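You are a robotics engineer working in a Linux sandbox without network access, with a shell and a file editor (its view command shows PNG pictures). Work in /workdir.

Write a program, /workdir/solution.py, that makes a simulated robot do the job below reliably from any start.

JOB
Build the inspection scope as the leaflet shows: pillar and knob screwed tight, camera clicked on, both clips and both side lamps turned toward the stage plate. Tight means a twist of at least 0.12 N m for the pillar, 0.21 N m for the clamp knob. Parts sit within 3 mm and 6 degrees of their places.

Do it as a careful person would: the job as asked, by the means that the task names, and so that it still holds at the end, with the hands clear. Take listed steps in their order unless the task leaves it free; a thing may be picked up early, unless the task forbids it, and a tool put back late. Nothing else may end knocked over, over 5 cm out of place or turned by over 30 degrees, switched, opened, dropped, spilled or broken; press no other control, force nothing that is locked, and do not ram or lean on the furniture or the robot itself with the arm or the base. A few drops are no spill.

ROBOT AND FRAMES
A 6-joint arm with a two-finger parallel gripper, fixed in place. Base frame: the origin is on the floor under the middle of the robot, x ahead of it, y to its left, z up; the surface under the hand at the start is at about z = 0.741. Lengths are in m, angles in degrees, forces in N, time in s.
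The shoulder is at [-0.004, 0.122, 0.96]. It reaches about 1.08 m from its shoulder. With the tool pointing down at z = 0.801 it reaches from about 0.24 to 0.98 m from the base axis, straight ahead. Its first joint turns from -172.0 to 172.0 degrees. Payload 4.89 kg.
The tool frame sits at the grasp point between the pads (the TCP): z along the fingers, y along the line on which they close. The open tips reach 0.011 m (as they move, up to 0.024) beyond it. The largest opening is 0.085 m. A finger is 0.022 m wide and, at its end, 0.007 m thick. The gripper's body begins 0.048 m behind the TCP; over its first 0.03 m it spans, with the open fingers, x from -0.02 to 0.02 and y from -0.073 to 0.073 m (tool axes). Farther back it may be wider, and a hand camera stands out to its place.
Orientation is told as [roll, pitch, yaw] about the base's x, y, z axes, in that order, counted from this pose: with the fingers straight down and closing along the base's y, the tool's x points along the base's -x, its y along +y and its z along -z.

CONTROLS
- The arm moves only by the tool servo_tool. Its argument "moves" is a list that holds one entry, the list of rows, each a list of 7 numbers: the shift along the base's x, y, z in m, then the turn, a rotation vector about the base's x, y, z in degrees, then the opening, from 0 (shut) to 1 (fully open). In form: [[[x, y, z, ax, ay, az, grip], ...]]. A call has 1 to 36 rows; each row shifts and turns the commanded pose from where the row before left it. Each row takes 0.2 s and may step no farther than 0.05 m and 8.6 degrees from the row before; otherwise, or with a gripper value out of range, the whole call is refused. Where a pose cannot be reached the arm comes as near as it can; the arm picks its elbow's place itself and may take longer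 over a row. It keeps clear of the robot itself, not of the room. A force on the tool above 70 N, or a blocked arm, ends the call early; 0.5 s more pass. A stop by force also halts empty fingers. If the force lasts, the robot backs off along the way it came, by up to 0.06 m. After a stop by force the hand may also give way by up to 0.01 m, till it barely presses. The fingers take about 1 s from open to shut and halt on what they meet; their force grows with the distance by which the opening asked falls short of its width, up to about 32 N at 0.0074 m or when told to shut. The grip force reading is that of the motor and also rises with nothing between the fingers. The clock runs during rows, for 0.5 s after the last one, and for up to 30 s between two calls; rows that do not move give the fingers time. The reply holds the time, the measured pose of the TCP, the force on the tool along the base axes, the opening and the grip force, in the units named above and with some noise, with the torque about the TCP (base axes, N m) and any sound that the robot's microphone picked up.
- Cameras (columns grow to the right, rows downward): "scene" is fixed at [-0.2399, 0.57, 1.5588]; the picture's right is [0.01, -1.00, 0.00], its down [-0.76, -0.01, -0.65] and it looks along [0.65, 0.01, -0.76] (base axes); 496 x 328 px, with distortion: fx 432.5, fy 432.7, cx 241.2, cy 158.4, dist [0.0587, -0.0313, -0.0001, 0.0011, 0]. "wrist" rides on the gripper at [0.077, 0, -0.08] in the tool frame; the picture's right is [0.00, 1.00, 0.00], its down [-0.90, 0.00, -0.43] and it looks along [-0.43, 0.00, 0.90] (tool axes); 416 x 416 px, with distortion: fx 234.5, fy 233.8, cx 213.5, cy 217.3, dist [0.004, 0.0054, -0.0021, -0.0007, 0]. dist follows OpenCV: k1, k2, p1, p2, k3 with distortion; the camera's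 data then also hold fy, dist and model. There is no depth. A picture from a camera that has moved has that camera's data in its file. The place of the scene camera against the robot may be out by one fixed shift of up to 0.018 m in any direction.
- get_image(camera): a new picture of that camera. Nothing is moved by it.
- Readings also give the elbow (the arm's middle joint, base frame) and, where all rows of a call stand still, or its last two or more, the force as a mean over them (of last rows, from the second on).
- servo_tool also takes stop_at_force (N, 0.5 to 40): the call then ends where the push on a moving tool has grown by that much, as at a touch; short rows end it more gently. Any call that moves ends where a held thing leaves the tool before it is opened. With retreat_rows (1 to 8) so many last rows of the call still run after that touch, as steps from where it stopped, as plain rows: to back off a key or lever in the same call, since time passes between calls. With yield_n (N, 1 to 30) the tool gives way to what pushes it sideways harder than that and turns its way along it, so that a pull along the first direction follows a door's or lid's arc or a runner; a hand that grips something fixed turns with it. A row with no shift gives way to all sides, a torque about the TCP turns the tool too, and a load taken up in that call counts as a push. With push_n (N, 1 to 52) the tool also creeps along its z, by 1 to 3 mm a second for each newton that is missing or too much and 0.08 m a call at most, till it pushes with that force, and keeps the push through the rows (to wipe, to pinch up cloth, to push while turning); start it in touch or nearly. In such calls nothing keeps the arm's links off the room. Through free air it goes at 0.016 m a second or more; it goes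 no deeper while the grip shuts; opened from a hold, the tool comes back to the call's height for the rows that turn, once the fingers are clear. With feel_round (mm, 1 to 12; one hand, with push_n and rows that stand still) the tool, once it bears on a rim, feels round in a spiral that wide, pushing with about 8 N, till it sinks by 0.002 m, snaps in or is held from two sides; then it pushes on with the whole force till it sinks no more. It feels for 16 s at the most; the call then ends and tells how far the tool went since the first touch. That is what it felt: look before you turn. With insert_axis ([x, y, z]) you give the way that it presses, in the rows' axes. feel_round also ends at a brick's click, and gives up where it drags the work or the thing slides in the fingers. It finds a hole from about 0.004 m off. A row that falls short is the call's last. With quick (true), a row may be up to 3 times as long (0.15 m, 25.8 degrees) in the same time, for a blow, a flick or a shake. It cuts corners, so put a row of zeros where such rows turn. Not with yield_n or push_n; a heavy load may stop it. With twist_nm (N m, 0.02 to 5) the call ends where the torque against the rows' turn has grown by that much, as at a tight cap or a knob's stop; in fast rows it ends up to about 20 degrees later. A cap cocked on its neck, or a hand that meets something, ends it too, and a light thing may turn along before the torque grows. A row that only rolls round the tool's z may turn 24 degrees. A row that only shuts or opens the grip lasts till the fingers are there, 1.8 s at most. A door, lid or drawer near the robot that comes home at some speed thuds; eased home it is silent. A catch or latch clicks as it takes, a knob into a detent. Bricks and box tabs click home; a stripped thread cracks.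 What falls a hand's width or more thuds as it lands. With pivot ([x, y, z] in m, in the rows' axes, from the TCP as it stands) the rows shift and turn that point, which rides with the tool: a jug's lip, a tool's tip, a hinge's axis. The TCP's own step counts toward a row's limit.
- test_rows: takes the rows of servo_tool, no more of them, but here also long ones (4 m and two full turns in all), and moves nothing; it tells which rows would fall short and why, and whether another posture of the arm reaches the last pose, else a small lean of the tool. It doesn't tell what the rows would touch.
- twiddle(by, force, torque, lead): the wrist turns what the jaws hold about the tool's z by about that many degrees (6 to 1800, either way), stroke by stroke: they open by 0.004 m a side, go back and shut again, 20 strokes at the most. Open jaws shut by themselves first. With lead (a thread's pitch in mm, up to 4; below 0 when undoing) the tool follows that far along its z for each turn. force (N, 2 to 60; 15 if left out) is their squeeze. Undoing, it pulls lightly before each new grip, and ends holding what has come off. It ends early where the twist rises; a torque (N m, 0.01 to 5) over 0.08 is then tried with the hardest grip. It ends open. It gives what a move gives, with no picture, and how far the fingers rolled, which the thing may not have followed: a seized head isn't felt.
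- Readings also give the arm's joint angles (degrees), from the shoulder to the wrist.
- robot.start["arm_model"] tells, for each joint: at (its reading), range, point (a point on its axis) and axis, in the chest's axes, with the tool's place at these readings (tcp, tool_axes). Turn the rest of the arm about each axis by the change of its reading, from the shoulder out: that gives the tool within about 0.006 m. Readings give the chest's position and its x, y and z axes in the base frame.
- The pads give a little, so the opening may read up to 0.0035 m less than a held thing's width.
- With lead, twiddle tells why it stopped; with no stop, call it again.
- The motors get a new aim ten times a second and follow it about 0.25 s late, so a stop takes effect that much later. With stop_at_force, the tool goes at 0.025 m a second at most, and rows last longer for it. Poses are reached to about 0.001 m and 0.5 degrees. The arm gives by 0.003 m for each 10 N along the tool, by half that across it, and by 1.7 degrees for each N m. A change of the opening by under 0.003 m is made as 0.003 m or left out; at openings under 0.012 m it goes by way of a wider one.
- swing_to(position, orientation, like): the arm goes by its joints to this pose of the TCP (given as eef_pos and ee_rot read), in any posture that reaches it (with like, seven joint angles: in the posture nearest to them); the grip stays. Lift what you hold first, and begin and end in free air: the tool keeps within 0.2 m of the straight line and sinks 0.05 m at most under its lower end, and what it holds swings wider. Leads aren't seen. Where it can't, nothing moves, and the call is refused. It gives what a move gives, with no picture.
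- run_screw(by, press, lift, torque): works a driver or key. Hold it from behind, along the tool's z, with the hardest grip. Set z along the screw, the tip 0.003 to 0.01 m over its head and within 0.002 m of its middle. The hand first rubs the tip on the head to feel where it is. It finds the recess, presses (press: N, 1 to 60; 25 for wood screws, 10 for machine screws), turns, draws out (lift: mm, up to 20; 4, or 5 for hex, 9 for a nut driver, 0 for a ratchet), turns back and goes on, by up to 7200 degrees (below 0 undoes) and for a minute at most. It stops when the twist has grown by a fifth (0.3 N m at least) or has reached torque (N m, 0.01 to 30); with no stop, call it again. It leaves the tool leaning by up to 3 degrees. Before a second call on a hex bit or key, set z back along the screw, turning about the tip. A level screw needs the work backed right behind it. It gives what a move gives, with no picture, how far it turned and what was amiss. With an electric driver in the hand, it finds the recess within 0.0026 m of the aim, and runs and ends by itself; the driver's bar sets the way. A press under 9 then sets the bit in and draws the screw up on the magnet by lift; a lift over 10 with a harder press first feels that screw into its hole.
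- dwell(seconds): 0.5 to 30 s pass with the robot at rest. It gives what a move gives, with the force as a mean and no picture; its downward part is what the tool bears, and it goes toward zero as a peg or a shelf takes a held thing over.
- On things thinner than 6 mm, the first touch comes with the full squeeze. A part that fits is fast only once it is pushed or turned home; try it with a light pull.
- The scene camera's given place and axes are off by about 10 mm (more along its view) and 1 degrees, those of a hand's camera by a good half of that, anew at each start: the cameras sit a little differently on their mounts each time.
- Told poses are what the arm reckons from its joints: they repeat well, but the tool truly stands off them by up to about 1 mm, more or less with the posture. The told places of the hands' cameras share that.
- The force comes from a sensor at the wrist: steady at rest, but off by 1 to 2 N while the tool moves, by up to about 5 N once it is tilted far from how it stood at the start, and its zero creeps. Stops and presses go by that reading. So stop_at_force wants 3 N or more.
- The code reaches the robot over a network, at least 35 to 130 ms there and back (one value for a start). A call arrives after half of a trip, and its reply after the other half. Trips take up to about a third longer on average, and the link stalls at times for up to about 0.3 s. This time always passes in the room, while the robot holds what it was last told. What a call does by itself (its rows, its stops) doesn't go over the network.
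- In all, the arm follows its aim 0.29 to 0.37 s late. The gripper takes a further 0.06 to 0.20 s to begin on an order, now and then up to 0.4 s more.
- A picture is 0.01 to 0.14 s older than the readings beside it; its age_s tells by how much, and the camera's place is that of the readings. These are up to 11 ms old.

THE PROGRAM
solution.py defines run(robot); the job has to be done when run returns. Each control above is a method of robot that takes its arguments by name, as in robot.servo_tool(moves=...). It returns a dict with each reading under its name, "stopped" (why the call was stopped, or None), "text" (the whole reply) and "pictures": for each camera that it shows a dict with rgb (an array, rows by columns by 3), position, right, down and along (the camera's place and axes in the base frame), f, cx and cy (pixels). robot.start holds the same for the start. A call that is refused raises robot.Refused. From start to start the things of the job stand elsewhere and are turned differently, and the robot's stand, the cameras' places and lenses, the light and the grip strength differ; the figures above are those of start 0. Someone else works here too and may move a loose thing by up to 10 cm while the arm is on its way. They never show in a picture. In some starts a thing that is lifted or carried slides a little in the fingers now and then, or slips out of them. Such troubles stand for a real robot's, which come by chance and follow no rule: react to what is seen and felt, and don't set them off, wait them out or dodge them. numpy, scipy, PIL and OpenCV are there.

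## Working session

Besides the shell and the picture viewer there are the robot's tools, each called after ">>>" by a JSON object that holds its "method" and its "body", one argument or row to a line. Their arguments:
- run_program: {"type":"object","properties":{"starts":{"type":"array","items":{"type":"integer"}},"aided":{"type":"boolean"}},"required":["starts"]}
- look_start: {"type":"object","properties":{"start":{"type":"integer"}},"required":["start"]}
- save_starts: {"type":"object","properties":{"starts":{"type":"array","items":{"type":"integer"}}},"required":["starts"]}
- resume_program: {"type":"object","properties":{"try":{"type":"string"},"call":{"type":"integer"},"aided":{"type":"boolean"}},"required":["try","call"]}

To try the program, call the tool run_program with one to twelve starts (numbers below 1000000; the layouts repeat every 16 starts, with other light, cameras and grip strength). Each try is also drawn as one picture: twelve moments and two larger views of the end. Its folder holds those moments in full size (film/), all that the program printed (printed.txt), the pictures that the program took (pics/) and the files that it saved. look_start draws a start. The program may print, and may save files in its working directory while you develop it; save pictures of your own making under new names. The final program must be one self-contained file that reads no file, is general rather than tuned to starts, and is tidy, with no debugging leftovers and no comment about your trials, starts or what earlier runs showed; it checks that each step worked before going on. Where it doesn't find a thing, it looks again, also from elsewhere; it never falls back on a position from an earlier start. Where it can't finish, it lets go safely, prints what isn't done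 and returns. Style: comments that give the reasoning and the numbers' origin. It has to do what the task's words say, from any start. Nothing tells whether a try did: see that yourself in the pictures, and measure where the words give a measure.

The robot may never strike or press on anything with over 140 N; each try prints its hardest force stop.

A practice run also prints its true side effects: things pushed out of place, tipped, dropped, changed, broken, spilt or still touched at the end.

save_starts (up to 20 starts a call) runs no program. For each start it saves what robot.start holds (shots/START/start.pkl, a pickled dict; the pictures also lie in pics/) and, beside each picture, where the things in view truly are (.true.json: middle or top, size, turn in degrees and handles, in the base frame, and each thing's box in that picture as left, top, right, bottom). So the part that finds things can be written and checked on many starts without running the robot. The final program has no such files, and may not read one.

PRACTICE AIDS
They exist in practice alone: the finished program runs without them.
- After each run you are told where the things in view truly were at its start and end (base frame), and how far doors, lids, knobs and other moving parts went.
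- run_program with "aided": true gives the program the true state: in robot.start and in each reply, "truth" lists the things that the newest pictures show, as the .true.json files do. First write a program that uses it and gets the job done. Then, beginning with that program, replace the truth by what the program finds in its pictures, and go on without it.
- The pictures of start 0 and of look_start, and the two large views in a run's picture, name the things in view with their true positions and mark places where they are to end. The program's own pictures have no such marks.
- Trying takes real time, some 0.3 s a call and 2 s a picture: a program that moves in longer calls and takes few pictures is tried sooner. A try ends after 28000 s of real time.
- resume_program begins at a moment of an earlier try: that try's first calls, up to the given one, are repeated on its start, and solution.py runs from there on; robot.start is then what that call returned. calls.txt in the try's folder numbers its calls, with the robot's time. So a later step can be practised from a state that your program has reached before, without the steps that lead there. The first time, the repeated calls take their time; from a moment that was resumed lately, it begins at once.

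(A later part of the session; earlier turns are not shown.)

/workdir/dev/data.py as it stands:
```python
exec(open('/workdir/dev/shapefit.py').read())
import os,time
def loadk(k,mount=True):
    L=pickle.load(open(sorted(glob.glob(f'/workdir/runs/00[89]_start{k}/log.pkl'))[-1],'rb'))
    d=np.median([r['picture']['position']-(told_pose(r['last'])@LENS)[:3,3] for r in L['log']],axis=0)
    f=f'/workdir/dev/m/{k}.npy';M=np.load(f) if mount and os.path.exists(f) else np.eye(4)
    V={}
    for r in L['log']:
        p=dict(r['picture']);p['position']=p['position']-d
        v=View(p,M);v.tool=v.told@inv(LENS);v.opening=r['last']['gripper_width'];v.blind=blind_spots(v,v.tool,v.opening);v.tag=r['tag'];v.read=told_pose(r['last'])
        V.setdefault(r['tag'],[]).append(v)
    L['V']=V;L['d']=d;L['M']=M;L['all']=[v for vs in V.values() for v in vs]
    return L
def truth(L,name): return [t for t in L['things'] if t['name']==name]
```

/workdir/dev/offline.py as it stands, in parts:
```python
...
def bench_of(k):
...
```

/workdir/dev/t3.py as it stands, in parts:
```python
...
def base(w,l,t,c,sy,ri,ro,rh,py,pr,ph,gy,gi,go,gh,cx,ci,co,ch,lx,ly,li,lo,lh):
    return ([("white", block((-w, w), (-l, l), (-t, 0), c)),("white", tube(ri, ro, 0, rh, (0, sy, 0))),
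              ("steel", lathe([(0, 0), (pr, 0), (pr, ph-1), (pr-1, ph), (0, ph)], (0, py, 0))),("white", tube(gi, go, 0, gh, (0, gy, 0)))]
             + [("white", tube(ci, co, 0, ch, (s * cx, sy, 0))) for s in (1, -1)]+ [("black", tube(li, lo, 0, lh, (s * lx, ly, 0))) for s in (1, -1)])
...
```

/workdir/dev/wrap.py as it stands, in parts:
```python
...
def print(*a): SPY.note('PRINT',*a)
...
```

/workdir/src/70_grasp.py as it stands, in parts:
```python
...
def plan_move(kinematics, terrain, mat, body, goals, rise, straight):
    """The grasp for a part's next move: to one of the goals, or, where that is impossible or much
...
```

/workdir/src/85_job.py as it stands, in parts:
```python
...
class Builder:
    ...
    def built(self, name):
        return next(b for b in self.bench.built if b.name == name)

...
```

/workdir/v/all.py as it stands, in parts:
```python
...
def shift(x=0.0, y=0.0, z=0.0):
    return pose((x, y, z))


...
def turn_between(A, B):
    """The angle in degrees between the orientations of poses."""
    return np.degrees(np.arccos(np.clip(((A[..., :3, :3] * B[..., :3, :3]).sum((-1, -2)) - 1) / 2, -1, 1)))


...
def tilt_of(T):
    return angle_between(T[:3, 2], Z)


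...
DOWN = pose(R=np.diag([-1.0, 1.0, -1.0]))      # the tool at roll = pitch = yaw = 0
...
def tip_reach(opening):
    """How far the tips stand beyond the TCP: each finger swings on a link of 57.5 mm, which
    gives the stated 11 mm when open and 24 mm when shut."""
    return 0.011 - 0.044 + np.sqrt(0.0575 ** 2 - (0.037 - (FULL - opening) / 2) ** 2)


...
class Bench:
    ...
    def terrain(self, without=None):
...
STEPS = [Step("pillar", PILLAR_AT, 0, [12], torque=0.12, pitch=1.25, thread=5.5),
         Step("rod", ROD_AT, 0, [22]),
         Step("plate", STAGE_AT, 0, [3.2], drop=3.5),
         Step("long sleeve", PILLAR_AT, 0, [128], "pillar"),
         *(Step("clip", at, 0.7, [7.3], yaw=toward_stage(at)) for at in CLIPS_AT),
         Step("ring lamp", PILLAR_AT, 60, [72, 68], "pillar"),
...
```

```bash
cd /workdir && cat src/60_motion.py dev/wrap.py dev/t21.py dev/offline.py
```

```text
# ---------------------------------------------------------------- moving and looking

class Trouble(Exception):
    """Something did not go as planned; the step at hand has to look again."""


class NoWay(Trouble):
    """The arm can't get there; it has not moved."""


class Hopeless(Exception):
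    """The job can't go on."""


def told_pose(reading):
    return pose(reading["eef_pos"], Rotation.from_euler("xyz", reading["ee_rot"], degrees=True).as_matrix()) @ DOWN


def orientations():
    """Tool orientations to choose viewpoints from: all spins, leaning by up to 40 degrees."""
    leans = [np.eye(4)] + [turn(turn(Z, a)[:3, 0], lean) for lean in (20, 40) for a in range(0, 360, 45)]
    return np.array([(lean @ turn(Z, spin) @ DOWN)[:3, :3] for lean in leans for spin in range(0, 360, 20)])


class Arm:
    ORIENTATIONS = orientations()

    def __init__(self, robot):
        self.robot, self.reading = robot, robot.start
        self.kinematics = Kinematics(robot.start)
        self.aim = self.tool                  # the commanded pose, from which rows go on
        self.asked = FULL                     # the commanded opening
        self.load = np.zeros((0, 3))          # points of what is held, in the tool's frame
        self.in_hand = None                   # its pose in that frame
        self.mount = np.eye(4)                # how the hand camera sits, against its told place
        self.offsets = []                     # told camera places against those that follow from the tool's
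        self.chance = np.random.default_rng(0)

    @property
    def tool(self):
        return told_pose(self.reading)

    @property
    def opening(self):
        return self.reading["gripper_width"]

    def picture(self):
        """A view from the hand camera. Its told places stand off the tool's by a small fixed shift."""
        picture = dict(self.robot.get_image(camera="wrist")["pictures"]["wrist"])
        self.offsets.append(picture["position"] - (self.tool @ LENS)[:3, 3])
        picture["position"] = picture["position"] - np.median(self.offsets, axis=0)
        view = View(picture, self.mount)
        view.tool, view.opening = view.told @ inv(LENS), self.opening
        view.blind = blind_spots(view, view.tool, view.opening)
        return view

    def took(self, reading):
        """Notes the reply of a control that leaves the tool at a place of its own finding."""
        self.reading = reading
        self.aim = self.tool
        return reading

    def follow(self, poses, rest=0, **options):
        """Sends the tool through poses, one a row, and then rests for some rows. Gives the reason
        for an early stop, or None."""
        poses = list(poses)
        poses += (poses[-1:] or [self.aim]) * rest
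        grip = float(np.clip(self.asked / FULL, 0, 1))
        size = -(-len(poses) // -(-len(poses) // 36))       # even shares, 36 rows at the most
        for first in range(0, len(poses), size):
            rows, before = [], self.aim
            for T in poses[first:first + size]:
                spin = Rotation.from_matrix(T[:3, :3] @ self.aim[:3, :3].T).as_rotvec(degrees=True)
                rows.append([*map(float, T[:3, 3] - self.aim[:3, 3]), *map(float, spin), grip])
                self.aim = T
            try:
                self.reading = self.robot.servo_tool(moves=[rows], **options)
            except self.robot.Refused as refusal:
                self.aim = before
                raise Trouble(str(refusal)) from None
            if self.reading["stopped"]:
                self.aim = self.tool
                return self.reading["stopped"]
        return None

    def line(self, goal, step=0.015, rest=0, **options):
        """Goes straight to a pose, step metres a row."""
        start, way = self.aim, goal[:3, 3] - self.aim[:3, 3]
        spin = Rotation.from_matrix(goal[:3, :3] @ start[:3, :3].T).as_rotvec()
        rows = max(1, int(np.ceil(max(np.linalg.norm(way) / step, np.linalg.norm(spin) / min(0.14, step / 0.15)))))
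        t = np.arange(1, rows + 1)[:, None] / rows
        return self.follow(poses_of(start[:3, 3] + t * way, Rotation.from_rotvec(t * spin).as_matrix() @ start[:3, :3]),
                           rest, **options)

    def recentre(self):
        """The joints stick and slip by some 0.5 mm, and a stop leaves the aim uncertain. Counting half
        of the gap between tool and aim as lasting removes a steady error without chasing the chance one."""
        self.aim = twisted(self.aim, step_between(self.aim, self.tool) / 2)

    def feel(self):
        """The force on the tool and the torque about the TCP, after rows that stood still."""
        return np.r_[self.reading.get("mean force", self.reading["wrist_force"]), self.reading["wrist_torque"]]

    def heard(self, sound):
        return any(line.startswith("heard") and sound in line for line in self.reading["text"].splitlines())

    def grip(self, opening, rest=1):
        self.asked = min(opening, FULL)
        return self.follow([], 1 + rest)

    def _legs(self, a, b):
        """Lists of corners for ways from a to b, the plainest first: straight; up, over and down,
        drawn in toward the robot where the reach asks for it; then ways by chance."""
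        yield [a, b]
        for draw_in in (0, 0.04, 0.1, 0.2):
            for rise in (0, 0.02, 0.05, 0.09, 0.14, 0.2, 0.28):
                a2, b2 = a.copy(), b.copy()
                for c in (a2, b2):
                    c[1:3] = min(c[1], max(a[1], b[1]) - draw_in), max(a[2], b[2]) + rise
                yield [a, a2, b2, b]
        for _ in range(500):
            up = np.array([0, 0, 1.0, 0, 0, 0])
            a2, b2 = (c + up * self.chance.uniform(0, 0.2) for c in (a, b))
            vias = [c + (d - c) * self.chance.uniform(0, 0.6, 6) + self.chance.normal(0, (0.1, 0.06, 0.03, 0.2, 0.2, 0.2))
                    for c, d in ((a2, b2), (b2, a2))]
            for c in vias:
                c[2] = max(c[2], self.chance.uniform(0.9, 1.15))
            yield [a, a2, *vias, b2, b]

    def _rows(self, corners, step, degrees):
        """Poses along the legs, easing in and out so that the lagging arm does not cut the corners."""
        rows = []
        for a, b in zip(corners, corners[1:]):
            probe = self.kinematics.poses(np.linspace(a, b, 11))
            size = 10 * max(np.linalg.norm(np.diff(probe[:, :3, 3], axis=0), axis=1).max() / step,
                            turn_between(probe[1:], probe[:-1]).max() / degrees)
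            if size > 1e-3:
                t = np.linspace(0, 1, 3 + int(1.5 * size))[1:, None]
                rows.append(a + (b - a) * (t - 0.5 * np.sin(2 * np.pi * t) / (2 * np.pi)))
        return self.kinematics.poses(np.concatenate(rows or [corners[-1][None]]))

    def _passable(self, corners, terrain, points):
        T = self._rows(corners, 0.018, 6)
        ends = self.kinematics.poses(np.array([corners[0], corners[-1]]))
        away = np.min([np.linalg.norm(T[:, :2, 3] - e[:2, 3], axis=1) + 0.15 * np.radians(turn_between(T, e))
                       for e in ends], axis=0)
        possible = np.isfinite(self.kinematics.strain(T, terrain))
        leaving = np.linalg.norm(T[:, :3, 3] - ends[0, :3, 3], axis=1) + away < 0.02      # it may start at a limit
        if not (possible | leaving).all() or np.abs(np.diff(self.kinematics.solve(T)[2])).max(initial=0) > 30:
            return False
        leaving |= (away < MM) & (T[:, 2, 3] >= ends[0, 2, 3]) & (np.linalg.norm(T[:, :2, 3] - ends[0, :2, 3], axis=1) < MM)
        # Going straight up is always free. The margin grows with the sideways travel from either end.
        level = np.searchsorted(terrain.MARGINS, 0.3 * away / MM)
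        return all(terrain.clears(T[(level == k) & ~leaving], points, margin, margin).all()
                   for k, margin in enumerate((0,) + terrain.MARGINS))

    def route(self, goal, terrain):
        """Rows that take the hand and its load to a pose, clear of everything; None if none are found."""
        fingers, rest = hand_points(round(self.opening / MM))
        points = np.r_[fingers[::3], rest[::2], self.load]
        for corners in self._legs(self.kinematics.coordinates(self.aim), self.kinematics.coordinates(goal)):
            if self._passable(corners, terrain, points):
                return self._rows(corners, 0.046, 8.2)
        return None

    def travel(self, goal, terrain):
        rows = self.route(goal, terrain)
        if rows is None:
            raise NoWay("no free way for the arm")
        stop = self.follow(rows, rest=2)
        if stop:
            raise Trouble(stop)
        if np.linalg.norm(self.tool[:3, 3] - goal[:3, 3]) > 5 * MM or turn_between(self.tool, goal) > 3:
            self.aim = self.tool
            raise Trouble("the arm fell short")

    def look(self, target, distance, terrain, like=None, where=(0.0, -0.2), apart=(), size=0.03):
        """Takes a view of a target from about a distance, the tool oriented about like a given pose.
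        where: the target's place in the picture (tangents right and down); apart: views to
        differ from; size: the target's radius, within which nothing counts as hiding it."""
        like = self.aim if like is None else like
        R = np.r_[like[None, :3, :3], self.ORIENTATIONS]
        options = [(ray, further, cost + 4 * (further - 1)) for further in (1, 1.25, 1.6, 2.1)
                   for ray, cost in ((where, 0), ((0.45, -0.3), 0.7), ((-0.45, -0.3), 0.7), ((0, -0.6), 0.7), ((0, 0.1), 0.7))]
        sights = np.concatenate([R @ LENS[:3, :3] @ unit([*ray, 1]) for ray, _, _ in options])
        further, cost = (np.repeat([o[k] for o in options], len(R)) for k in (1, 2))
        R = np.tile(R, (len(options), 1, 1))
        eyes = target - sights * (distance * further)[:, None]
        T = poses_of(eyes - R @ LENS[:3, 3], R)
        cost = cost + turn_between(T, like) / 25 + self.kinematics.strain(T, terrain)
        cost += np.maximum(0.5 + sights[:, 2], 0) * 20                    # no flatter than 30 degrees
        for view in apart:
            cost += np.maximum(40 - np.degrees(np.arccos(np.clip(sights @ unit(target - view.eye), -1, 1))), 0) / 5
        points = np.concatenate([*hand_points(round(self.opening / MM)), self.load])[::2]
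        tries = 0
        for i in np.argsort(cost)[:np.isfinite(cost).sum()]:
            if terrain.in_sight(eyes[i], target, size) and terrain.clears(T[i:i + 1], points, 15, 20)[0]:
                if self.route(T[i], terrain) is not None:
                    self.travel(T[i], terrain)
                    return self.picture()
                tries += 1
                if tries > 3:
                    break
        raise NoWay("no place to look from")


# ================================================================= practice wrapper
import builtins, pickle, sys, time, traceback, base64, zlib
np.set_printoptions(precision=2, suppress=True, linewidth=200)
def fmt(T):
    s=step_between(np.eye(4),T); return np.round(np.r_[s[:3]*1000,np.degrees(s[3:])],2)
PLAIN={"joints allow a turn about the tool's z of",'time_s','eef_pos','ee_rot','wrist_force','mean force','wrist_torque','gripper_width','grasp_force','joint angles','elbow','chest position','chest axes'};LOUD={'pass_rim'}
class Spy:
    def __init__(s,r,n=0): s.r=r;s.start=r.start;s.n=n;s.Refused=r.Refused;s.last=r.start;s.truth=[];s.log=open('log.txt','w')
    def note(s,*a): builtins.print(s.n,*a,file=s.log,flush=True)
    def __getattr__(s,name):
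        def call(**k):
            r=getattr(s.r,name)(**k);s.n+=1
            if r.get('truth'): s.truth=r['truth']
            if name=='get_image': return r
            s.last=r;f=sys._getframe(1);who=[]
            while f and len(who)<2:
                if f.f_code.co_name not in('follow','line','reach','move','<lambda>','inner'): who.append(f.f_code.co_name)
                f=f.f_back
            extra=[l for l in r['text'].split('\n') if l.split(':')[0] not in PLAIN and not l.startswith('stopped')]
            F=np.array(r.get('mean force',r['wrist_force']))
            if r['stopped'] or extra or np.linalg.norm(F)>4 or who[0] in LOUD:
                s.note('/'.join(who),np.round(np.array(r['eef_pos'])*1000,1),'F',F.round(1),'M',(np.array(r['wrist_torque'])*100).round().astype(int),'w%.1f'%(r['gripper_width']*1000),(r['stopped'] or '')[:60],*extra)
            return r
        return call
def overlay(view,centre,half,sc,bodies,label):
    u=view.project(np.array([centre]))[0];M=np.array([[sc,0,-(u[0]-half)*sc],[0,sc,-(u[1]-half)*sc]],float)
    im=cv2.warpAffine(view.rgb[:,:,::-1],M,(int(2*half*sc),)*2,flags=cv2.INTER_CUBIC);im=(255*(im/255.)**.65).astype(np.uint8)
    for b in bodies:
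        e=visible_edges(view,b,[o for o in bodies if o is not b],4.0)
        for q in e.uv@M[:,:2].T+M[:,2]: cv2.circle(im,(int(q[0]*8),int(q[1]*8)),6,(0,0,255) if b is bodies[0] else (0,255,0),-1,cv2.LINE_AA,3)
    cv2.putText(im,label,(3,16),0,.5,(0,255,255),1);cv2.imwrite('o_%04d.png'%SPY.n,im)
def after(cls,name):
    def deco(fn):
        old=getattr(cls,name) if isinstance(cls,type) else cls[name]
        def inner(*a,**k):
            pre=getattr(fn,'pre',lambda *a,**k:None)(*a,**k);r=old(*a,**k);fn(r,pre,*a,**k);return r
        setattr(cls,name,inner) if isinstance(cls,type) else cls.__setitem__(name,inner)
        return fn
    return deco
@after(Hand,'sight')
def _s(r,pre,s,view):
    b=s.bench.held;c=s.grasp.contact;SPY.note('sight',b.name,'%.2f'%b.likeness,fmt(inv(pre@c)@s.arm.in_hand@c))
    overlay(view,b.T[:3,3],80,2,[b,s.bench.base]+s.bench.built,'%d %s %.2f'%(SPY.n,b.name,b.likeness))
_s.pre=lambda s,view:s.arm.in_hand
@after(Builder,'aims')
def _a(r,pre,s,step,yaw,view): SPY.note('aims base',fmt(inv(pre)@s.bench.base.T)[:3],'aim',*[fmt(inv(s.bench.base.T@step.seat)@T)[:3] for T in r],'part',fmt(inv(r[0])@s.hand.part)[:5],'lag',fmt(inv(s.arm.aim)@s.arm.tool))
_a.pre=lambda s,*a:s.bench.base.T
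@after(Bench,'examine')
def _e(r,pre,s,body,*a):
    SPY.note('examine',body.name,r,'%.2f'%body.likeness,fmt(inv(pre)@body.T),'tilt %.0f'%tilt_of(body.T),np.round(apply(inv(s.mat),body.middle)*1000))
    if getattr(body,'views',None): overlay(body.views[-1],body.middle,80,2,[body],'%d ex %s %.2f'%(SPY.n,body.name,body.likeness))
_e.pre=lambda s,body,*a:body.T
@after(globals(),'plan_move')
def _p(r,pre,k,t,m,body,*a):
    g=r[0];SPY.note('plan',body.name,g and '%.1f lean %d/%d'%(g.cost,tilt_of(body.T@g.T@DOWN),tilt_of(g.goal@g.T@DOWN)),r[1],g and fmt(g.T@shift(z=tip_reach(g.width)))[:3])
@after(Builder,'confirm')
def _c(r,pre,s,step,body): SPY.note('confirm',body.name,r,'%.2f'%body.likeness,s.bench.base and fmt(inv(s.seat_of(step))@body.T))
@after(Builder,'lower')
def _l(r,pre,s,*a): SPY.note('home',fmt(inv(r[0])@s.hand.part)[:3],(s.arm.feel()-r[1])[:3])
@after(Builder,'inspect')
def _i(r,pre,s,body,views):
    if body.name=='lens arm' and hasattr(body,'step'): SPY.note('inspect arm',fmt(inv(s.seat_of(body.step))@body.T))
@after(Bench,'recover')
def _r(r,pre,s,name): SPY.note('recovered',name)
@after(globals(),'front_first')
def _f(r,pre,*a): SPY.note('front %.2f yaw %.0f'%(r[1],yaw_of(r[0])))
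@after(Hand,'take')
def _t(r,pre,s,body,g): SPY.note('took',body.name,'w%.1f'%(s.arm.opening*1000),fmt(s.arm.in_hand@g.T))
def print(*a): SPY.note('PRINT',*a)
class Pk(pickle.Pickler):
    def persistent_id(s,o):
        for k,v in SHARED.items():
            if v is o: return k
        return 'none' if isinstance(o,(View,Terrain)) else None
class Uk(pickle.Unpickler):
    def persistent_load(s,k): return SHARED.get(k)
    def find_class(s,m,n): return globals()[n] if n in('Builder','Arm','Bench','Hand','Body','Kinematics','Grasp','Step') else super().find_class(m,n)
def snapshot(b,i):
    import io
    b.bench._terrain=None,None;f=io.BytesIO();Pk(f).dump((b,i,SPY.n));open('state_%02d.txt'%i,'w').write('%d %s'%(SPY.n,base64.b64encode(zlib.compress(f.getvalue())).decode()))
def run(robot):
    import io,types
    global SPY,SHARED
    SPY=Spy(robot);SHARED={'robot':SPY,'TRAY':TRAY,**{'s'+k:v for k,v in SHAPES.items()},**{'step%d'%i:s for i,s in enumerate(STEPS)}}
    if __name__ not in sys.modules or not hasattr(sys.modules[__name__],'Builder'):
        m=types.ModuleType(__name__);m.__dict__.update(globals());sys.modules[__name__]=m
    if STATE: b,first,SPY.n=Uk(io.BytesIO(zlib.decompress(base64.b64decode(STATE)))).load()
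    else:
        b,first=Builder(SPY),0;b.bench.survey(View(robot.start['pictures']['scene']))
        SPY.note('survey',fmt(b.arm.mount),b.bench.missing,[(p.name,round(p.likeness,2)) for p in b.bench.loose])
    for i,step in list(enumerate(STEPS))[first:LAST]:
        snapshot(b,i);SPY.note('=====',i,step.name,'t=%.0f'%SPY.last['time_s'])
        try: b.do(step)
        except Exception:
            builtins.print('FAILED at',i,step.name,traceback.format_exc().strip().split('\n')[-1]);SPY.note(traceback.format_exc());return
    snapshot(b,LAST)
exec(open('/workdir/dev/offline.py').read())
for k in map(int,sys.argv[1:]):
    B=bench_of(k);out=[];t0=time.time();K=B.arm.kinematics
    for st in STEPS:
        bs=[b for b in B.loose if b.name==st.name]
        if not bs: continue
        b=bs[0];seat=B.base.T@st.seat
        yaws=range(0,360,15) if st.name in ROUND or st.swivels else [0]
        goals=[(seat@turn(Z,a),1.0*(st.swivels and a!=0)) for a in yaws];o=[]
        for _ in range(3):
            g,final=plan_move(K,B.terrain(b),B.mat,b,goals,st.rims[0]+.02,bool(st.screw))
            if not g: o.append('NONE');break
            o.append('%.1f(%d/%d%s)'%(g.cost,tilt_of(b.T@g.T@DOWN),tilt_of(g.goal@g.T@DOWN),' t' if final and st.swivels and turn_between(g.goal,seat)>1 else ''));b.T=g.goal
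            if final: break
        if not g or len(o)>1 or g.cost>4: out.append(st.name+' '+'>'.join(o))
        B.loose.remove(b);b.T=seat;B.built.append(b)
    print(k,', '.join(out),'%.0fs'%(time.time()-t0),flush=True)
# builds a Bench from logged survey views (no robot) and caches the poses
exec(open('/workdir/dev/data.py').read())
class NoArm:
    def __init__(s,start): s.kinematics=Kinematics(start);s.mount=np.eye(4)
    def look(s,*a,**k): raise NoWay('offline')
def bench_of(k):
    f=f'/workdir/dev/m/bench{k}.pkl'
    if not os.path.exists(f):
        L=loadk(k);B=Bench(NoArm(L['start']));V=L['V']['survey'];B.tint=mat_tint(V)
        for v in L['all']: paint(v,B.tint)
        B.mat,_=find_rectangle(V,'teal',['wood'],MAT_SIZE,L['mat'],0.48,0.002,np.arange(-3,3.1,.5))
        B.find_leaflet(V,L['leaf'],.025);B.find_tray(V);B.take_stock(V,.3,False);B.loose=[b for b in B.loose if b.name!='clip' or min(np.linalg.norm(b.middle-t['centre']) for t in truth(L,'stage clip'))<.02]
        for b in B.loose+[B.base]: B.settle(b,showing(b,L['all']),.004)
        print(k,'missing',B.missing,'leaf',fmt(inv(L['leaf'])@B.leaflet)[[0,1,5]])
        pickle.dump(dict(start={a:b for a,b in L['start'].items() if a!='pictures'},mat=B.mat,leaf=B.leaflet,tray=B.tray.T,base=B.base.T,loose=[(b.name,b.T) for b in B.loose]),open(f,'wb'))
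    d=pickle.load(open(f,'rb'));B=Bench(NoArm(d['start']));B.mat=d['mat'];B.leaflet=d['leaf'];B.tray=Body(TRAY,d['tray'],'tray');B.base=Body(SHAPES['base'],d['base'],'base')
    B.loose=[Body(SHAPES[n],T,n) for n,T in d['loose']];B.missing=[]
    return B
```

```bash
cd /workdir && cat > dev/t21.py <<'E'
exec(open('/workdir/dev/offline.py').read())
for k in map(int,sys.argv[1:]):
    B=bench_of(k);out=[];t0=time.time();K=B.arm.kinematics
    Bd=Builder.__new__(Builder);Bd.bench=B
    for st in STEPS:
        bs=[b for b in B.loose if b.name==st.name]
        if not bs: continue
        b=bs[0];seat=B.base.T@st.seat
        goals=Bd.goals(st);o=[]
        for _ in range(3):
            g,final=plan_move(K,B.terrain(b),B.mat,b,goals,st.rims[0]+.02,bool(st.torque))
            if not g: o.append('NONE');break
            tip=(g.T@shift(z=tip_reach(g.width)))[2,3]*1000
            o.append('%.1f(%d/%d%s%s)'%(g.cost,tilt_of(b.T@g.T@DOWN),tilt_of(g.goal@g.T@DOWN),' t' if final and st.name in('clip','lamp') and turn_between(g.goal,seat)>1 else '',' z%.1f c%.1f'%(tip,g.contact[2,3]*1000) if st.name in('washer','plate') else ''));b.T=g.goal
            if final: break
        if not g or len(o)>1 or g.cost>5 or st.name in('washer','plate'): out.append(st.name+' '+'>'.join(o))
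        B.loose.remove(b);b.T=seat;B.built.append(b)
    print(k,', '.join(out),'%.0fs'%(time.time()-t0),flush=True)
E
(python dev/t21.py 0 1 2 3 4 5 6 7 > v/a.txt 2>&1 &) ; timeout 560 python dev/t21.py 8 9 10 11 12 13 14 15 > v/b.txt 2>&1; sleep 10; cat v/a.txt v/b.txt
```

```text
0 plate 2.7(0/0 z2.0 c5.3), clip 4.8(0/5)>8.2(65/25), washer 0.7(9/10 z-1.0 c3.0), lamp 6.5(37/50), lamp 7.0(6/10)>7.0(44/45 t) 105s
1 missing [] leaf [-23.55   7.71   0.03]
1 plate 2.7(0/0 z2.0 c5.3), clip 8.2(49/34 t), clip 8.0(1/9)>8.7(60/30), washer 0.0(0/0 z-1.5 c3.0), lamp 7.0(43/44 t), lamp 3.8(7/2)>7.0(44/45 t) 39s
2 plate 4.6(5/4 z3.0 c5.3), ring lamp 5.9(20/20), washer 0.2(0/0 z-1.5 c3.0), lamp 2.5(3/15)>6.2(44/45), lamp 3.0(16/15)>13.5(64/25 t) 109s
3 plate 2.7(0/0 z2.0 c5.3), washer 0.0(0/0 z-2.0 c3.0), lamp 1.6(4/5)>6.2(44/44), lamp 1.4(3/5)>7.0(44/45 t), adapter 1.0(8/15)>4.1(44/44) 59s
4 plate 2.8(0/0 z1.5 c5.0), clip 9.2(52/35), washer 0.0(0/0 z-1.5 c3.0), lamp 10.6(14/11)>6.2(44/44), lamp 7.6(45/55 t) 66s
5 pillar 0.4(4/5)>0.1(0/0), plate 3.7(0/0 z2.0 c5.3), washer 0.0(0/0 z-1.5 c3.0), lamp 7.0(39/50), lamp 2.2(4/5)>7.0(44/44 t) 100s
8 plate 8.8(29/29 z7.0 c5.5), washer 0.2(0/0 z-1.5 c3.0), knob 0.7(10/9)>0.3(0/0), lamp 2.8(9/10)>6.2(44/44), lamp 4.0(7/3)>7.0(44/44 t) 108s
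9 plate 3.7(0/0 z2.0 c5.3), washer 0.0(0/0 z-1.5 c3.0), lamp 6.8(37/50), lamp 1.6(3/5)>7.0(44/44 t) 125s
10 plate 2.7(0/0 z2.0 c5.3), washer 0.4(4/5 z-1.0 c3.0), lamp 1.6(0/5)>6.2(44/45), lamp 12.0(25/25)>7.0(44/44 t) 69s
11 plate 2.8(0/0 z1.5 c5.0), washer 0.0(0/0 z-1.5 c3.0), lamp 6.6(38/50), lamp 1.9(0/0)>7.0(44/45 t) 73s
12 plate 6.7(0/0 z2.5 c5.5), lens arm 3.3(24/24)>0.4(5/5), washer 1.0(9/10 z-1.0 c3.0), knob 5.1(14/15), lamp 7.4(3/12)>6.2(44/45), lamp 4.7(10/5)>7.0(44/45 t) 61s
13 plate 8.8(30/30 z7.0 c5.5), washer 0.0(0/0 z-1.5 c3.0), lamp 2.2(5/5)>6.2(44/45), lamp 3.2(11/10)>7.0(44/45 t), adapter 2.1(8/10)>4.1(45/44) 87s
```

```bash
cd /workdir && cat src/65_bench.py
```

```text
# ---------------------------------------------------------------- what lies where

# The loose parts, the most telling first: what is found no longer passes for something else.
KIT = ("base", "pillar", "rod", "washer", "camera", "lens arm", "knob", "adapter", "ring lamp", "lens",
       "long sleeve", "plate", "short sleeve", "lamp", "lamp", "clip", "clip")
ROUND = {"pillar", "rod", "plate", "long sleeve", "short sleeve", "washer", "knob", "lens", "adapter"}

# The sides that a part may have down: as it is laid out, and besides that after a fall.
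LAID_OUT = {"clip": [(0.25, 0, -1), Y, -Y], "lamp": [Y, -Y], "adapter": [-Z, X], "rod": [X]}
FALLEN = {"pillar": [X], "long sleeve": [X], "short sleeve": [X], "lens": [X, Z], "knob": [Z, X], "adapter": [Z],
          "camera": [X, Z], "clip": [(0.45, 0, 1)], "ring lamp": [Z], "lens arm": [Z]}

SURE, LIKELY, GONE = 0.5, 0.36, 0.17      # likenesses: a part scores 0.4 to 0.8, other things under 0.35


@functools.lru_cache(maxsize=None)
def rests_of(name, fallen):
    """A part's resting poses, each with the yaws that look different."""
    shape, rests = SHAPES[name], []
    for down in LAID_OUT.get(name, [-Z]) + FALLEN.get(name, []) * fallen:
        rest = shape.resting(down)
        round_trip = 360 if abs(rest[2, 2]) < 0.999 else 1 if name in ROUND else 90 if name == "camera" else 360
        rests.append((rest, range(0, round_trip, 10 if shape.radius > 0.06 else 15)))
    return rests


def layer(mat, height):
    """Stands for things not yet found: it covers the bench up to a height."""
    return Body(Shape([("unknown", block((-600, 600), (-400, 400), (-3, height / MM)))], pitch=300), mat)


class Bench:
    """Keeps track of the things on the bench."""
    OVERVIEW = ((0.40, -0.28), (0.17, -0.28), (-0.08, -0.28), (-0.32, -0.28), (-0.34, 0.04),
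                (-0.12, -0.08), (0.12, -0.06), (0.33, 0.14), (0.38, -0.08))      # on the mat, round the leaflet

    def __init__(self, arm):
        self.arm = arm
        self.mat = self.leaflet = self.tint = None
        self.tray = self.base = self.held = None
        self.loose, self.built = [], []
        self.missing = [(name, None) for name in KIT]      # each with its last known place
        self._terrain = None, None

    # ------------------------------------------------------------ the map

    def bodies(self):
        return [b for b in (self.tray, self.base, *self.built, *self.loose) if b]

    def around(self, body):
        """What may hide a body."""
        return neighbours(body, self.bodies() + [b for b in (self.held,) if b])

    def terrain(self, without=None):
        bodies = [Body(MAT, self.mat), Body(SURROUNDINGS, self.mat), Body(LEAFLET_ROOM, self.leaflet @ shift(y=-0.004))]
        bodies += [b for b in self.bodies() if b is not without]
        unknown = max((SHAPES[name].corners[:, 2].max() + 0.01 for name, _ in self.missing), default=0)
        key = unknown, np.array([b.T for b in bodies]).tobytes()
        if key != self._terrain[0]:
            self._terrain = key, Terrain(self.mat, bodies + [layer(self.mat, unknown)] * bool(unknown))
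        return self._terrain[1]

    def ground(self):
        """The terrain of what a part may lie on."""
        return Terrain(self.mat, [Body(MAT, self.mat)] + [Body(SLABS[b.name], b.T) for b in (self.tray, self.base) if b])

    def ahead(self, point):
        """The tool pointing down at a point, with the roll joint in the middle of its range."""
        x, y, _ = point - self.arm.kinematics.foot
        return turn(Z, np.degrees(np.arctan2(y, x)) - 10) @ DOWN

    # ------------------------------------------------------------ looking

    def look(self, target, distance, **how):
        view = self.arm.look(target, distance, self.terrain(), **how)
        return self.checked(view) if self.tint is not None else view

    def looks(self, targets, distance, **how):
        """Views of those of the targets that the arm can look at."""
        views = []
        for target in targets:
            try:
                views.append(self.look(target, distance, **{"like": self.ahead(target), **how}))
            except NoWay:
                continue
        return views

    def checked(self, view):
        """Paints a new view, and doubts whatever it ought to show and doesn't."""
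        paint(view, self.tint)
        if self.held:
            self.held.T = view.tool @ self.arm.in_hand
        for body in [b for b in (self.base, *self.loose) if b]:
            points, others = apply(body.T, body.shape.sparse[::4]), self.around(body)
            shown = view.shows(view.project(points)) & (apply(inv(view.T), points)[:, 2] > 0.03)
            for other in others:
                shown[shown] = ~other.hides(view.eye, points[shown])
            if shown.mean() > 0.6 and np.linalg.norm(view.eye - body.middle) < min(0.6, 16 * body.shape.radius):
                probe = Body(body.shape, body.T)
                fit(probe, [view], others, spread_about(pose(body.middle), body, 2, 3), reaches=(4, 2))
                body.doubted |= likeness(probe, [view], others) < GONE
        return view

    def overview(self):
        targets = [apply(self.mat, (x, y, 0)) for x, y in self.OVERVIEW]
        return self.looks(targets, 0.33, like=self.mat @ turn(Z, 90) @ DOWN, where=(0, -0.25), size=0.2)

    # ------------------------------------------------------------ the first survey

    def survey(self, scene):
        """Finds the mat in the fixed camera's view, then everything on it with the hand camera."""
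        paint(scene, mat_tint([scene]))
        mat, _ = find_rectangle([scene], "teal", ["wood"], MAT_SIZE, shift(z=MAT_LEVEL), 1.4, 0.005, np.arange(180))
        self.mat = mat @ turn(Z, 180 * (mat[:3, 1] @ (mat[:3, 3] - self.arm.kinematics.foot) < 0))
        self.find_leaflet([scene], self.mat @ shift(-0.02, 0.15), 0.06)
        self.leaflet = self.leaflet @ shift(y=-0.03)              # for now, on the safe side
        views = self.overview()
        pads = view_of_pads(views)
        self.remount(rough_mount(pads), views)
        self.tint = mat_tint(views)
        for view in views:
            paint(view, self.tint)
        self.find_mat(views)
        self.find_leaflet(views, self.leaflet @ shift(y=0.03), 0.03)
        self.find_tray(views)
        self.take_stock(views, SURE, fallen=False)
        if self.base is None:
            self.recover("base")
        more = []
        for spin, lean, way in ((0, 30, -90), (-70, 35, 180), (-120, 0, 0), (0, 25, 90), (70, 35, 0), (120, 0, 0)):
            ahead = self.ahead(self.base.middle)
            like = turn(turn(Z, way)[:3, :3] @ -ahead[:3, 0], lean) @ turn(Z, spin) @ ahead
            more += self.looks([self.base.T[:3, 3]], 0.24, like=like, where=(0, -0.25), size=0.15)
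        self.remount(fine_mount(self.arm.mount, pads, views + more, self.base, self.around(self.base)), views + more)
        self.base.T = aligned(self.base.T, Z)
        self.mat[2, 3] = self.leaflet[2, 3] = (self.base.T[2, 3] - 0.014 + MAT_LEVEL) / 2
        self.find_mat(views)
        self.find_tray(views + more)
        for body in self.loose:
            self.settle(body, showing(body, views + more), 0.006)
        self.take_stock(views + more, SURE, fallen=False, examine=True)

    def remount(self, mount, views):
        self.arm.mount = mount
        for view in views:
            view.T = view.told @ mount
            view.blind = blind_spots(view, view.tool, view.opening)

    def find_mat(self, views):
        self.mat, _ = find_rectangle(views, "teal", ["wood"], MAT_SIZE, self.mat, 0.48, 0.002, np.arange(-3, 3.1, 0.25))

    def find_leaflet(self, views, about, reach):
        tries = [Body(LEAFLET, about @ shift(x, y)) for x in (-reach, 0, reach) for y in (-0.7 * reach, 0, 0.7 * reach)]
        weight = spread((reach / MM, reach / MM, 1), (0.5, 0.5, 10))
        self.leaflet = max(tries, key=lambda b: fit(b, views, weight=weight, reaches=(14, 8, 4, 2))).T

    def find_tray(self, views):
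        T, share = find_rectangle(views, "tray", ["wood", "teal"], TRAY_SIZE, self.mat @ shift(z=0.005), 0.5, 0.003,
                                  np.arange(-90, 90, 1.5))
        if share > 0.5:
            tries = [Body(TRAY, T @ turn(Z, yaw), "tray") for yaw in (0, 180)]
            for body in tries:
                fit(body, showing(body, views, 6), self.loose, spread((5, 5, 0.5), (0.1, 0.1, 2)), reaches=(5, 3, 2))
            self.tray = max(tries, key=lambda b: likeness(b, showing(b, views, 6), self.loose))

    # ------------------------------------------------------------ finding parts

    def finder(self, views):
        finder = Finder(views, self.mat)
        finder.explain(Body(LEAFLET_ROOM, self.leaflet))
        for body in self.bodies():
            finder.explain(body, slab=body is self.tray or body is self.base and bool(self.built or self.loose[12:]))
        return finder

    def take_stock(self, views, sure, fallen, examine=False, names=KIT):
        """Searches views for the missing parts. Unless they are sure, finds count only after a close look."""
        finder, ground = self.finder(views), self.ground()
        for entry in [entry for entry in self.missing if entry[0] in names]:
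            name, shape = entry[0], SHAPES[entry[0]]
            found = finder.find(name, shape, rests_of(name, fallen), ground, 10 if name == "clip" else 4)
            if name in ON_TRAY and self.tray:
                home = Body(shape, self.tray.T @ pose(np.array(ON_TRAY[name]) * MM), name)
                if self.settle(home, showing(home, views), 0.003) > 0.28:
                    home.likeness += 0.25                       # its holder speaks for it
                    found = sorted([home] + found, key=lambda b: -b.likeness)
            tried = []
            for body in found:
                if body.likeness < GONE + 0.05 or len(tried) == 4 * examine + 1:
                    break
                if all(np.linalg.norm(body.middle - place) > 0.02 for place in tried):
                    tried.append(body.middle)
                    if body.likeness > sure or examine and self.examine(body, fallen):
                        self.missing = [e for e in self.missing if e is not entry]
                        self.add(body)
                        finder.explain(body)
                        break

    def add(self, body):
        if body.name == "base":
            self.base = body
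            for part in self.built:
                part.T = body.T @ part.seat
        else:
            self.loose.append(body)

    def lose(self, body):
        """Strikes a part from the map; it has to be searched for."""
        self.loose = [b for b in self.loose if b is not body]
        self.base = None if body is self.base else self.base
        self.missing.append((body.name, body.middle))

    def recover(self, name):
        """Searches for a missing part: round its last place, all over, and then closely, strip by strip."""
        count = sum(n == name for n, _ in self.missing)
        near = next(place for n, place in self.missing if n == name)
        sweeps = [self.overview]
        if near is not None:
            middle = np.r_[near[:2], self.mat[2, 3]]
            ring = [middle + self.mat[:3, :3] @ (x, y, 0) for x, y in ((0, 0), (0.09, 0.05), (0, -0.1), (-0.09, 0.05))]
            sweeps.insert(0, lambda: self.looks(ring, 0.25, size=0.06))
        for y in (-0.27, -0.11, 0.05, 0.21):
            strip = [apply(self.mat, (x * np.sign(np.sin(20 * y)), y, 0)) for x in np.linspace(-0.42, 0.42, 6)]
            sweeps.append(lambda strip=strip: self.looks([p for p in strip if self.terrain().above(p) > -0.17], 0.2, size=0.05))
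        for sweep in sweeps:
            views = sweep()
            if views:
                self.take_stock(views, 1, fallen=True, examine=True, names=[name])
            if sum(n == name for n, _ in self.missing) < count:
                return
        raise Hopeless(f"the {name} is nowhere to be seen")

    def update(self):
        """Looks into every doubt, and finds whatever is missing."""
        for _ in range(40):
            doubted = next((b for b in (self.base, *self.loose) if b and b.doubted), None)
            if self.missing:
                self.recover(min(self.missing, key=lambda entry: KIT.index(entry[0]))[0])
            elif doubted is None:
                return
            elif not self.examine(doubted):
                self.lose(doubted)

    def settle(self, body, views, doubt):
        """Fits a body that rests on the bench to views; one that stands nearly straight stands quite straight."""
        if not views:
            return 0.0
        riders = self.built if body.name == "base" else []
        for part in riders:
            part.T = body.T @ part.seat
        others = [b for b in self.around(body) if b not in riders]
        weight = spread_about(pose(body.middle), body, (4, 4, 1.2), (5, 5, 10))
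        fit(body, views, others, weight, reaches=reaches_for(body, views, doubt), riders=riders)
        if tilt_of(body.T) < 3 and body.name != "rod":
            straight = aligned(body.T, Z, body.shape.middle)
            weight = spread_about(pose(body.middle), body, (4, 4, 1.2), (0.05, 0.05, 10))
            fit(body, views, others, weight, straight, (2, 2), riders)
        body.likeness = likeness(body, views, others + riders)
        return body.likeness

    def examine(self, body, fallen=True):
        """Looks closely at a body from two sides and fits it. Tells whether it is really there."""
        distance, size = 0.125 + body.shape.radius, body.shape.radius + 0.01 + 0.12 * (body.name == "base")
        try:
            views = [self.look(body.middle, distance, like=self.ahead(body.middle), where=(-0.3, -0.25), size=size)]
            views.append(self.look(body.middle, distance, where=(0.3, -0.25), apart=views, size=size))
        except NoWay:
            body.doubted = False
            return body.likeness > LIKELY
        if self.settle(body, views, 0.006) < SURE + 0.05 and body.name != "base":
            ground, place = self.ground(), pose(body.middle)
            poses = [ground.carrying(body.shape, place @ turn(Z, yaw) @ rest) for rest, yaws in rests_of(body.name, fallen)
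                     for yaw in np.arange(0, yaws.stop, 8)]
            best = body.likeness, body.T
            for T in scan(body.shape, poses, lattice(X, Y, 0.016, 0.0016), views, 6):
                body.T = T
                best = max(best, (self.settle(body, views, 0.003) - 0.02, body.T), key=lambda pair: pair[0])
            body.likeness, body.T = best
        body.doubted, body.views = False, views
        return body.likeness > LIKELY
```

```bash
cd /workdir && grep -h -E "^[0-9]+ screw" runs/015_start{3,4,13}/log.txt | cut -c1-330 | head -8; grep -h -i twiddle runs/015_start3/calls.txt | cut -c1-260
```

```text
64 screw/attempt [585.9 600.  888.5] F [ 0.6 -0.4  0.1] M [ 2  5 -1] w31.3  fingers rolled: 1060.0 strokes: 7
65 screw/attempt [585.3 599.3 888.2] F [ 0.6 -0.2 -0.1] M [ 4  8 -2] w31.3 the twist at the wrist rose to the torque asked for fingers rolled: 366.0 strokes: 5
492 screw/attempt [585.3 599.4 928.4] F [0.6 0.  0.5] M [-1  9  0] w47.1  fingers rolled: 1060.0 strokes: 7
493 screw/attempt [585.5 599.5 926.5] F [ 0.2 -0.3  0.4] M [ 1  4 -1] w47.1  fingers rolled: 900.0 strokes: 6
494 screw/attempt [585.8 599.6 925.5] F [ 0.8 -0.5  0.4] M [ 9 12 -1] w47.1 the twist at the wrist rose to the torque asked for fingers rolled: 252.0 strokes: 4
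63 screw/attempt [503.4 675.5 888.7] F [0.5 0.6 0.4] M [-11   6  -1] w31.1  fingers rolled: 1050.0 strokes: 7
64 screw/attempt [503.6 675.7 887.7] F [ 0.7  0.6 -0.6] M [-9 10  0] w31.1 the twist at the wrist rose to the torque asked for fingers rolled: 379.0 strokes: 5
60 screw/attempt [517.9 653.4 888.3] F [ 0.2 -0.6  0.5] M [ 9 -2  0] w31.3  fingers rolled: 1050.0 strokes: 7
64 218.4 s twiddle
65 264.5 s twiddle
492 1170.8 s twiddle
493 1237.6 s twiddle
494 1275.1 s twiddle
```

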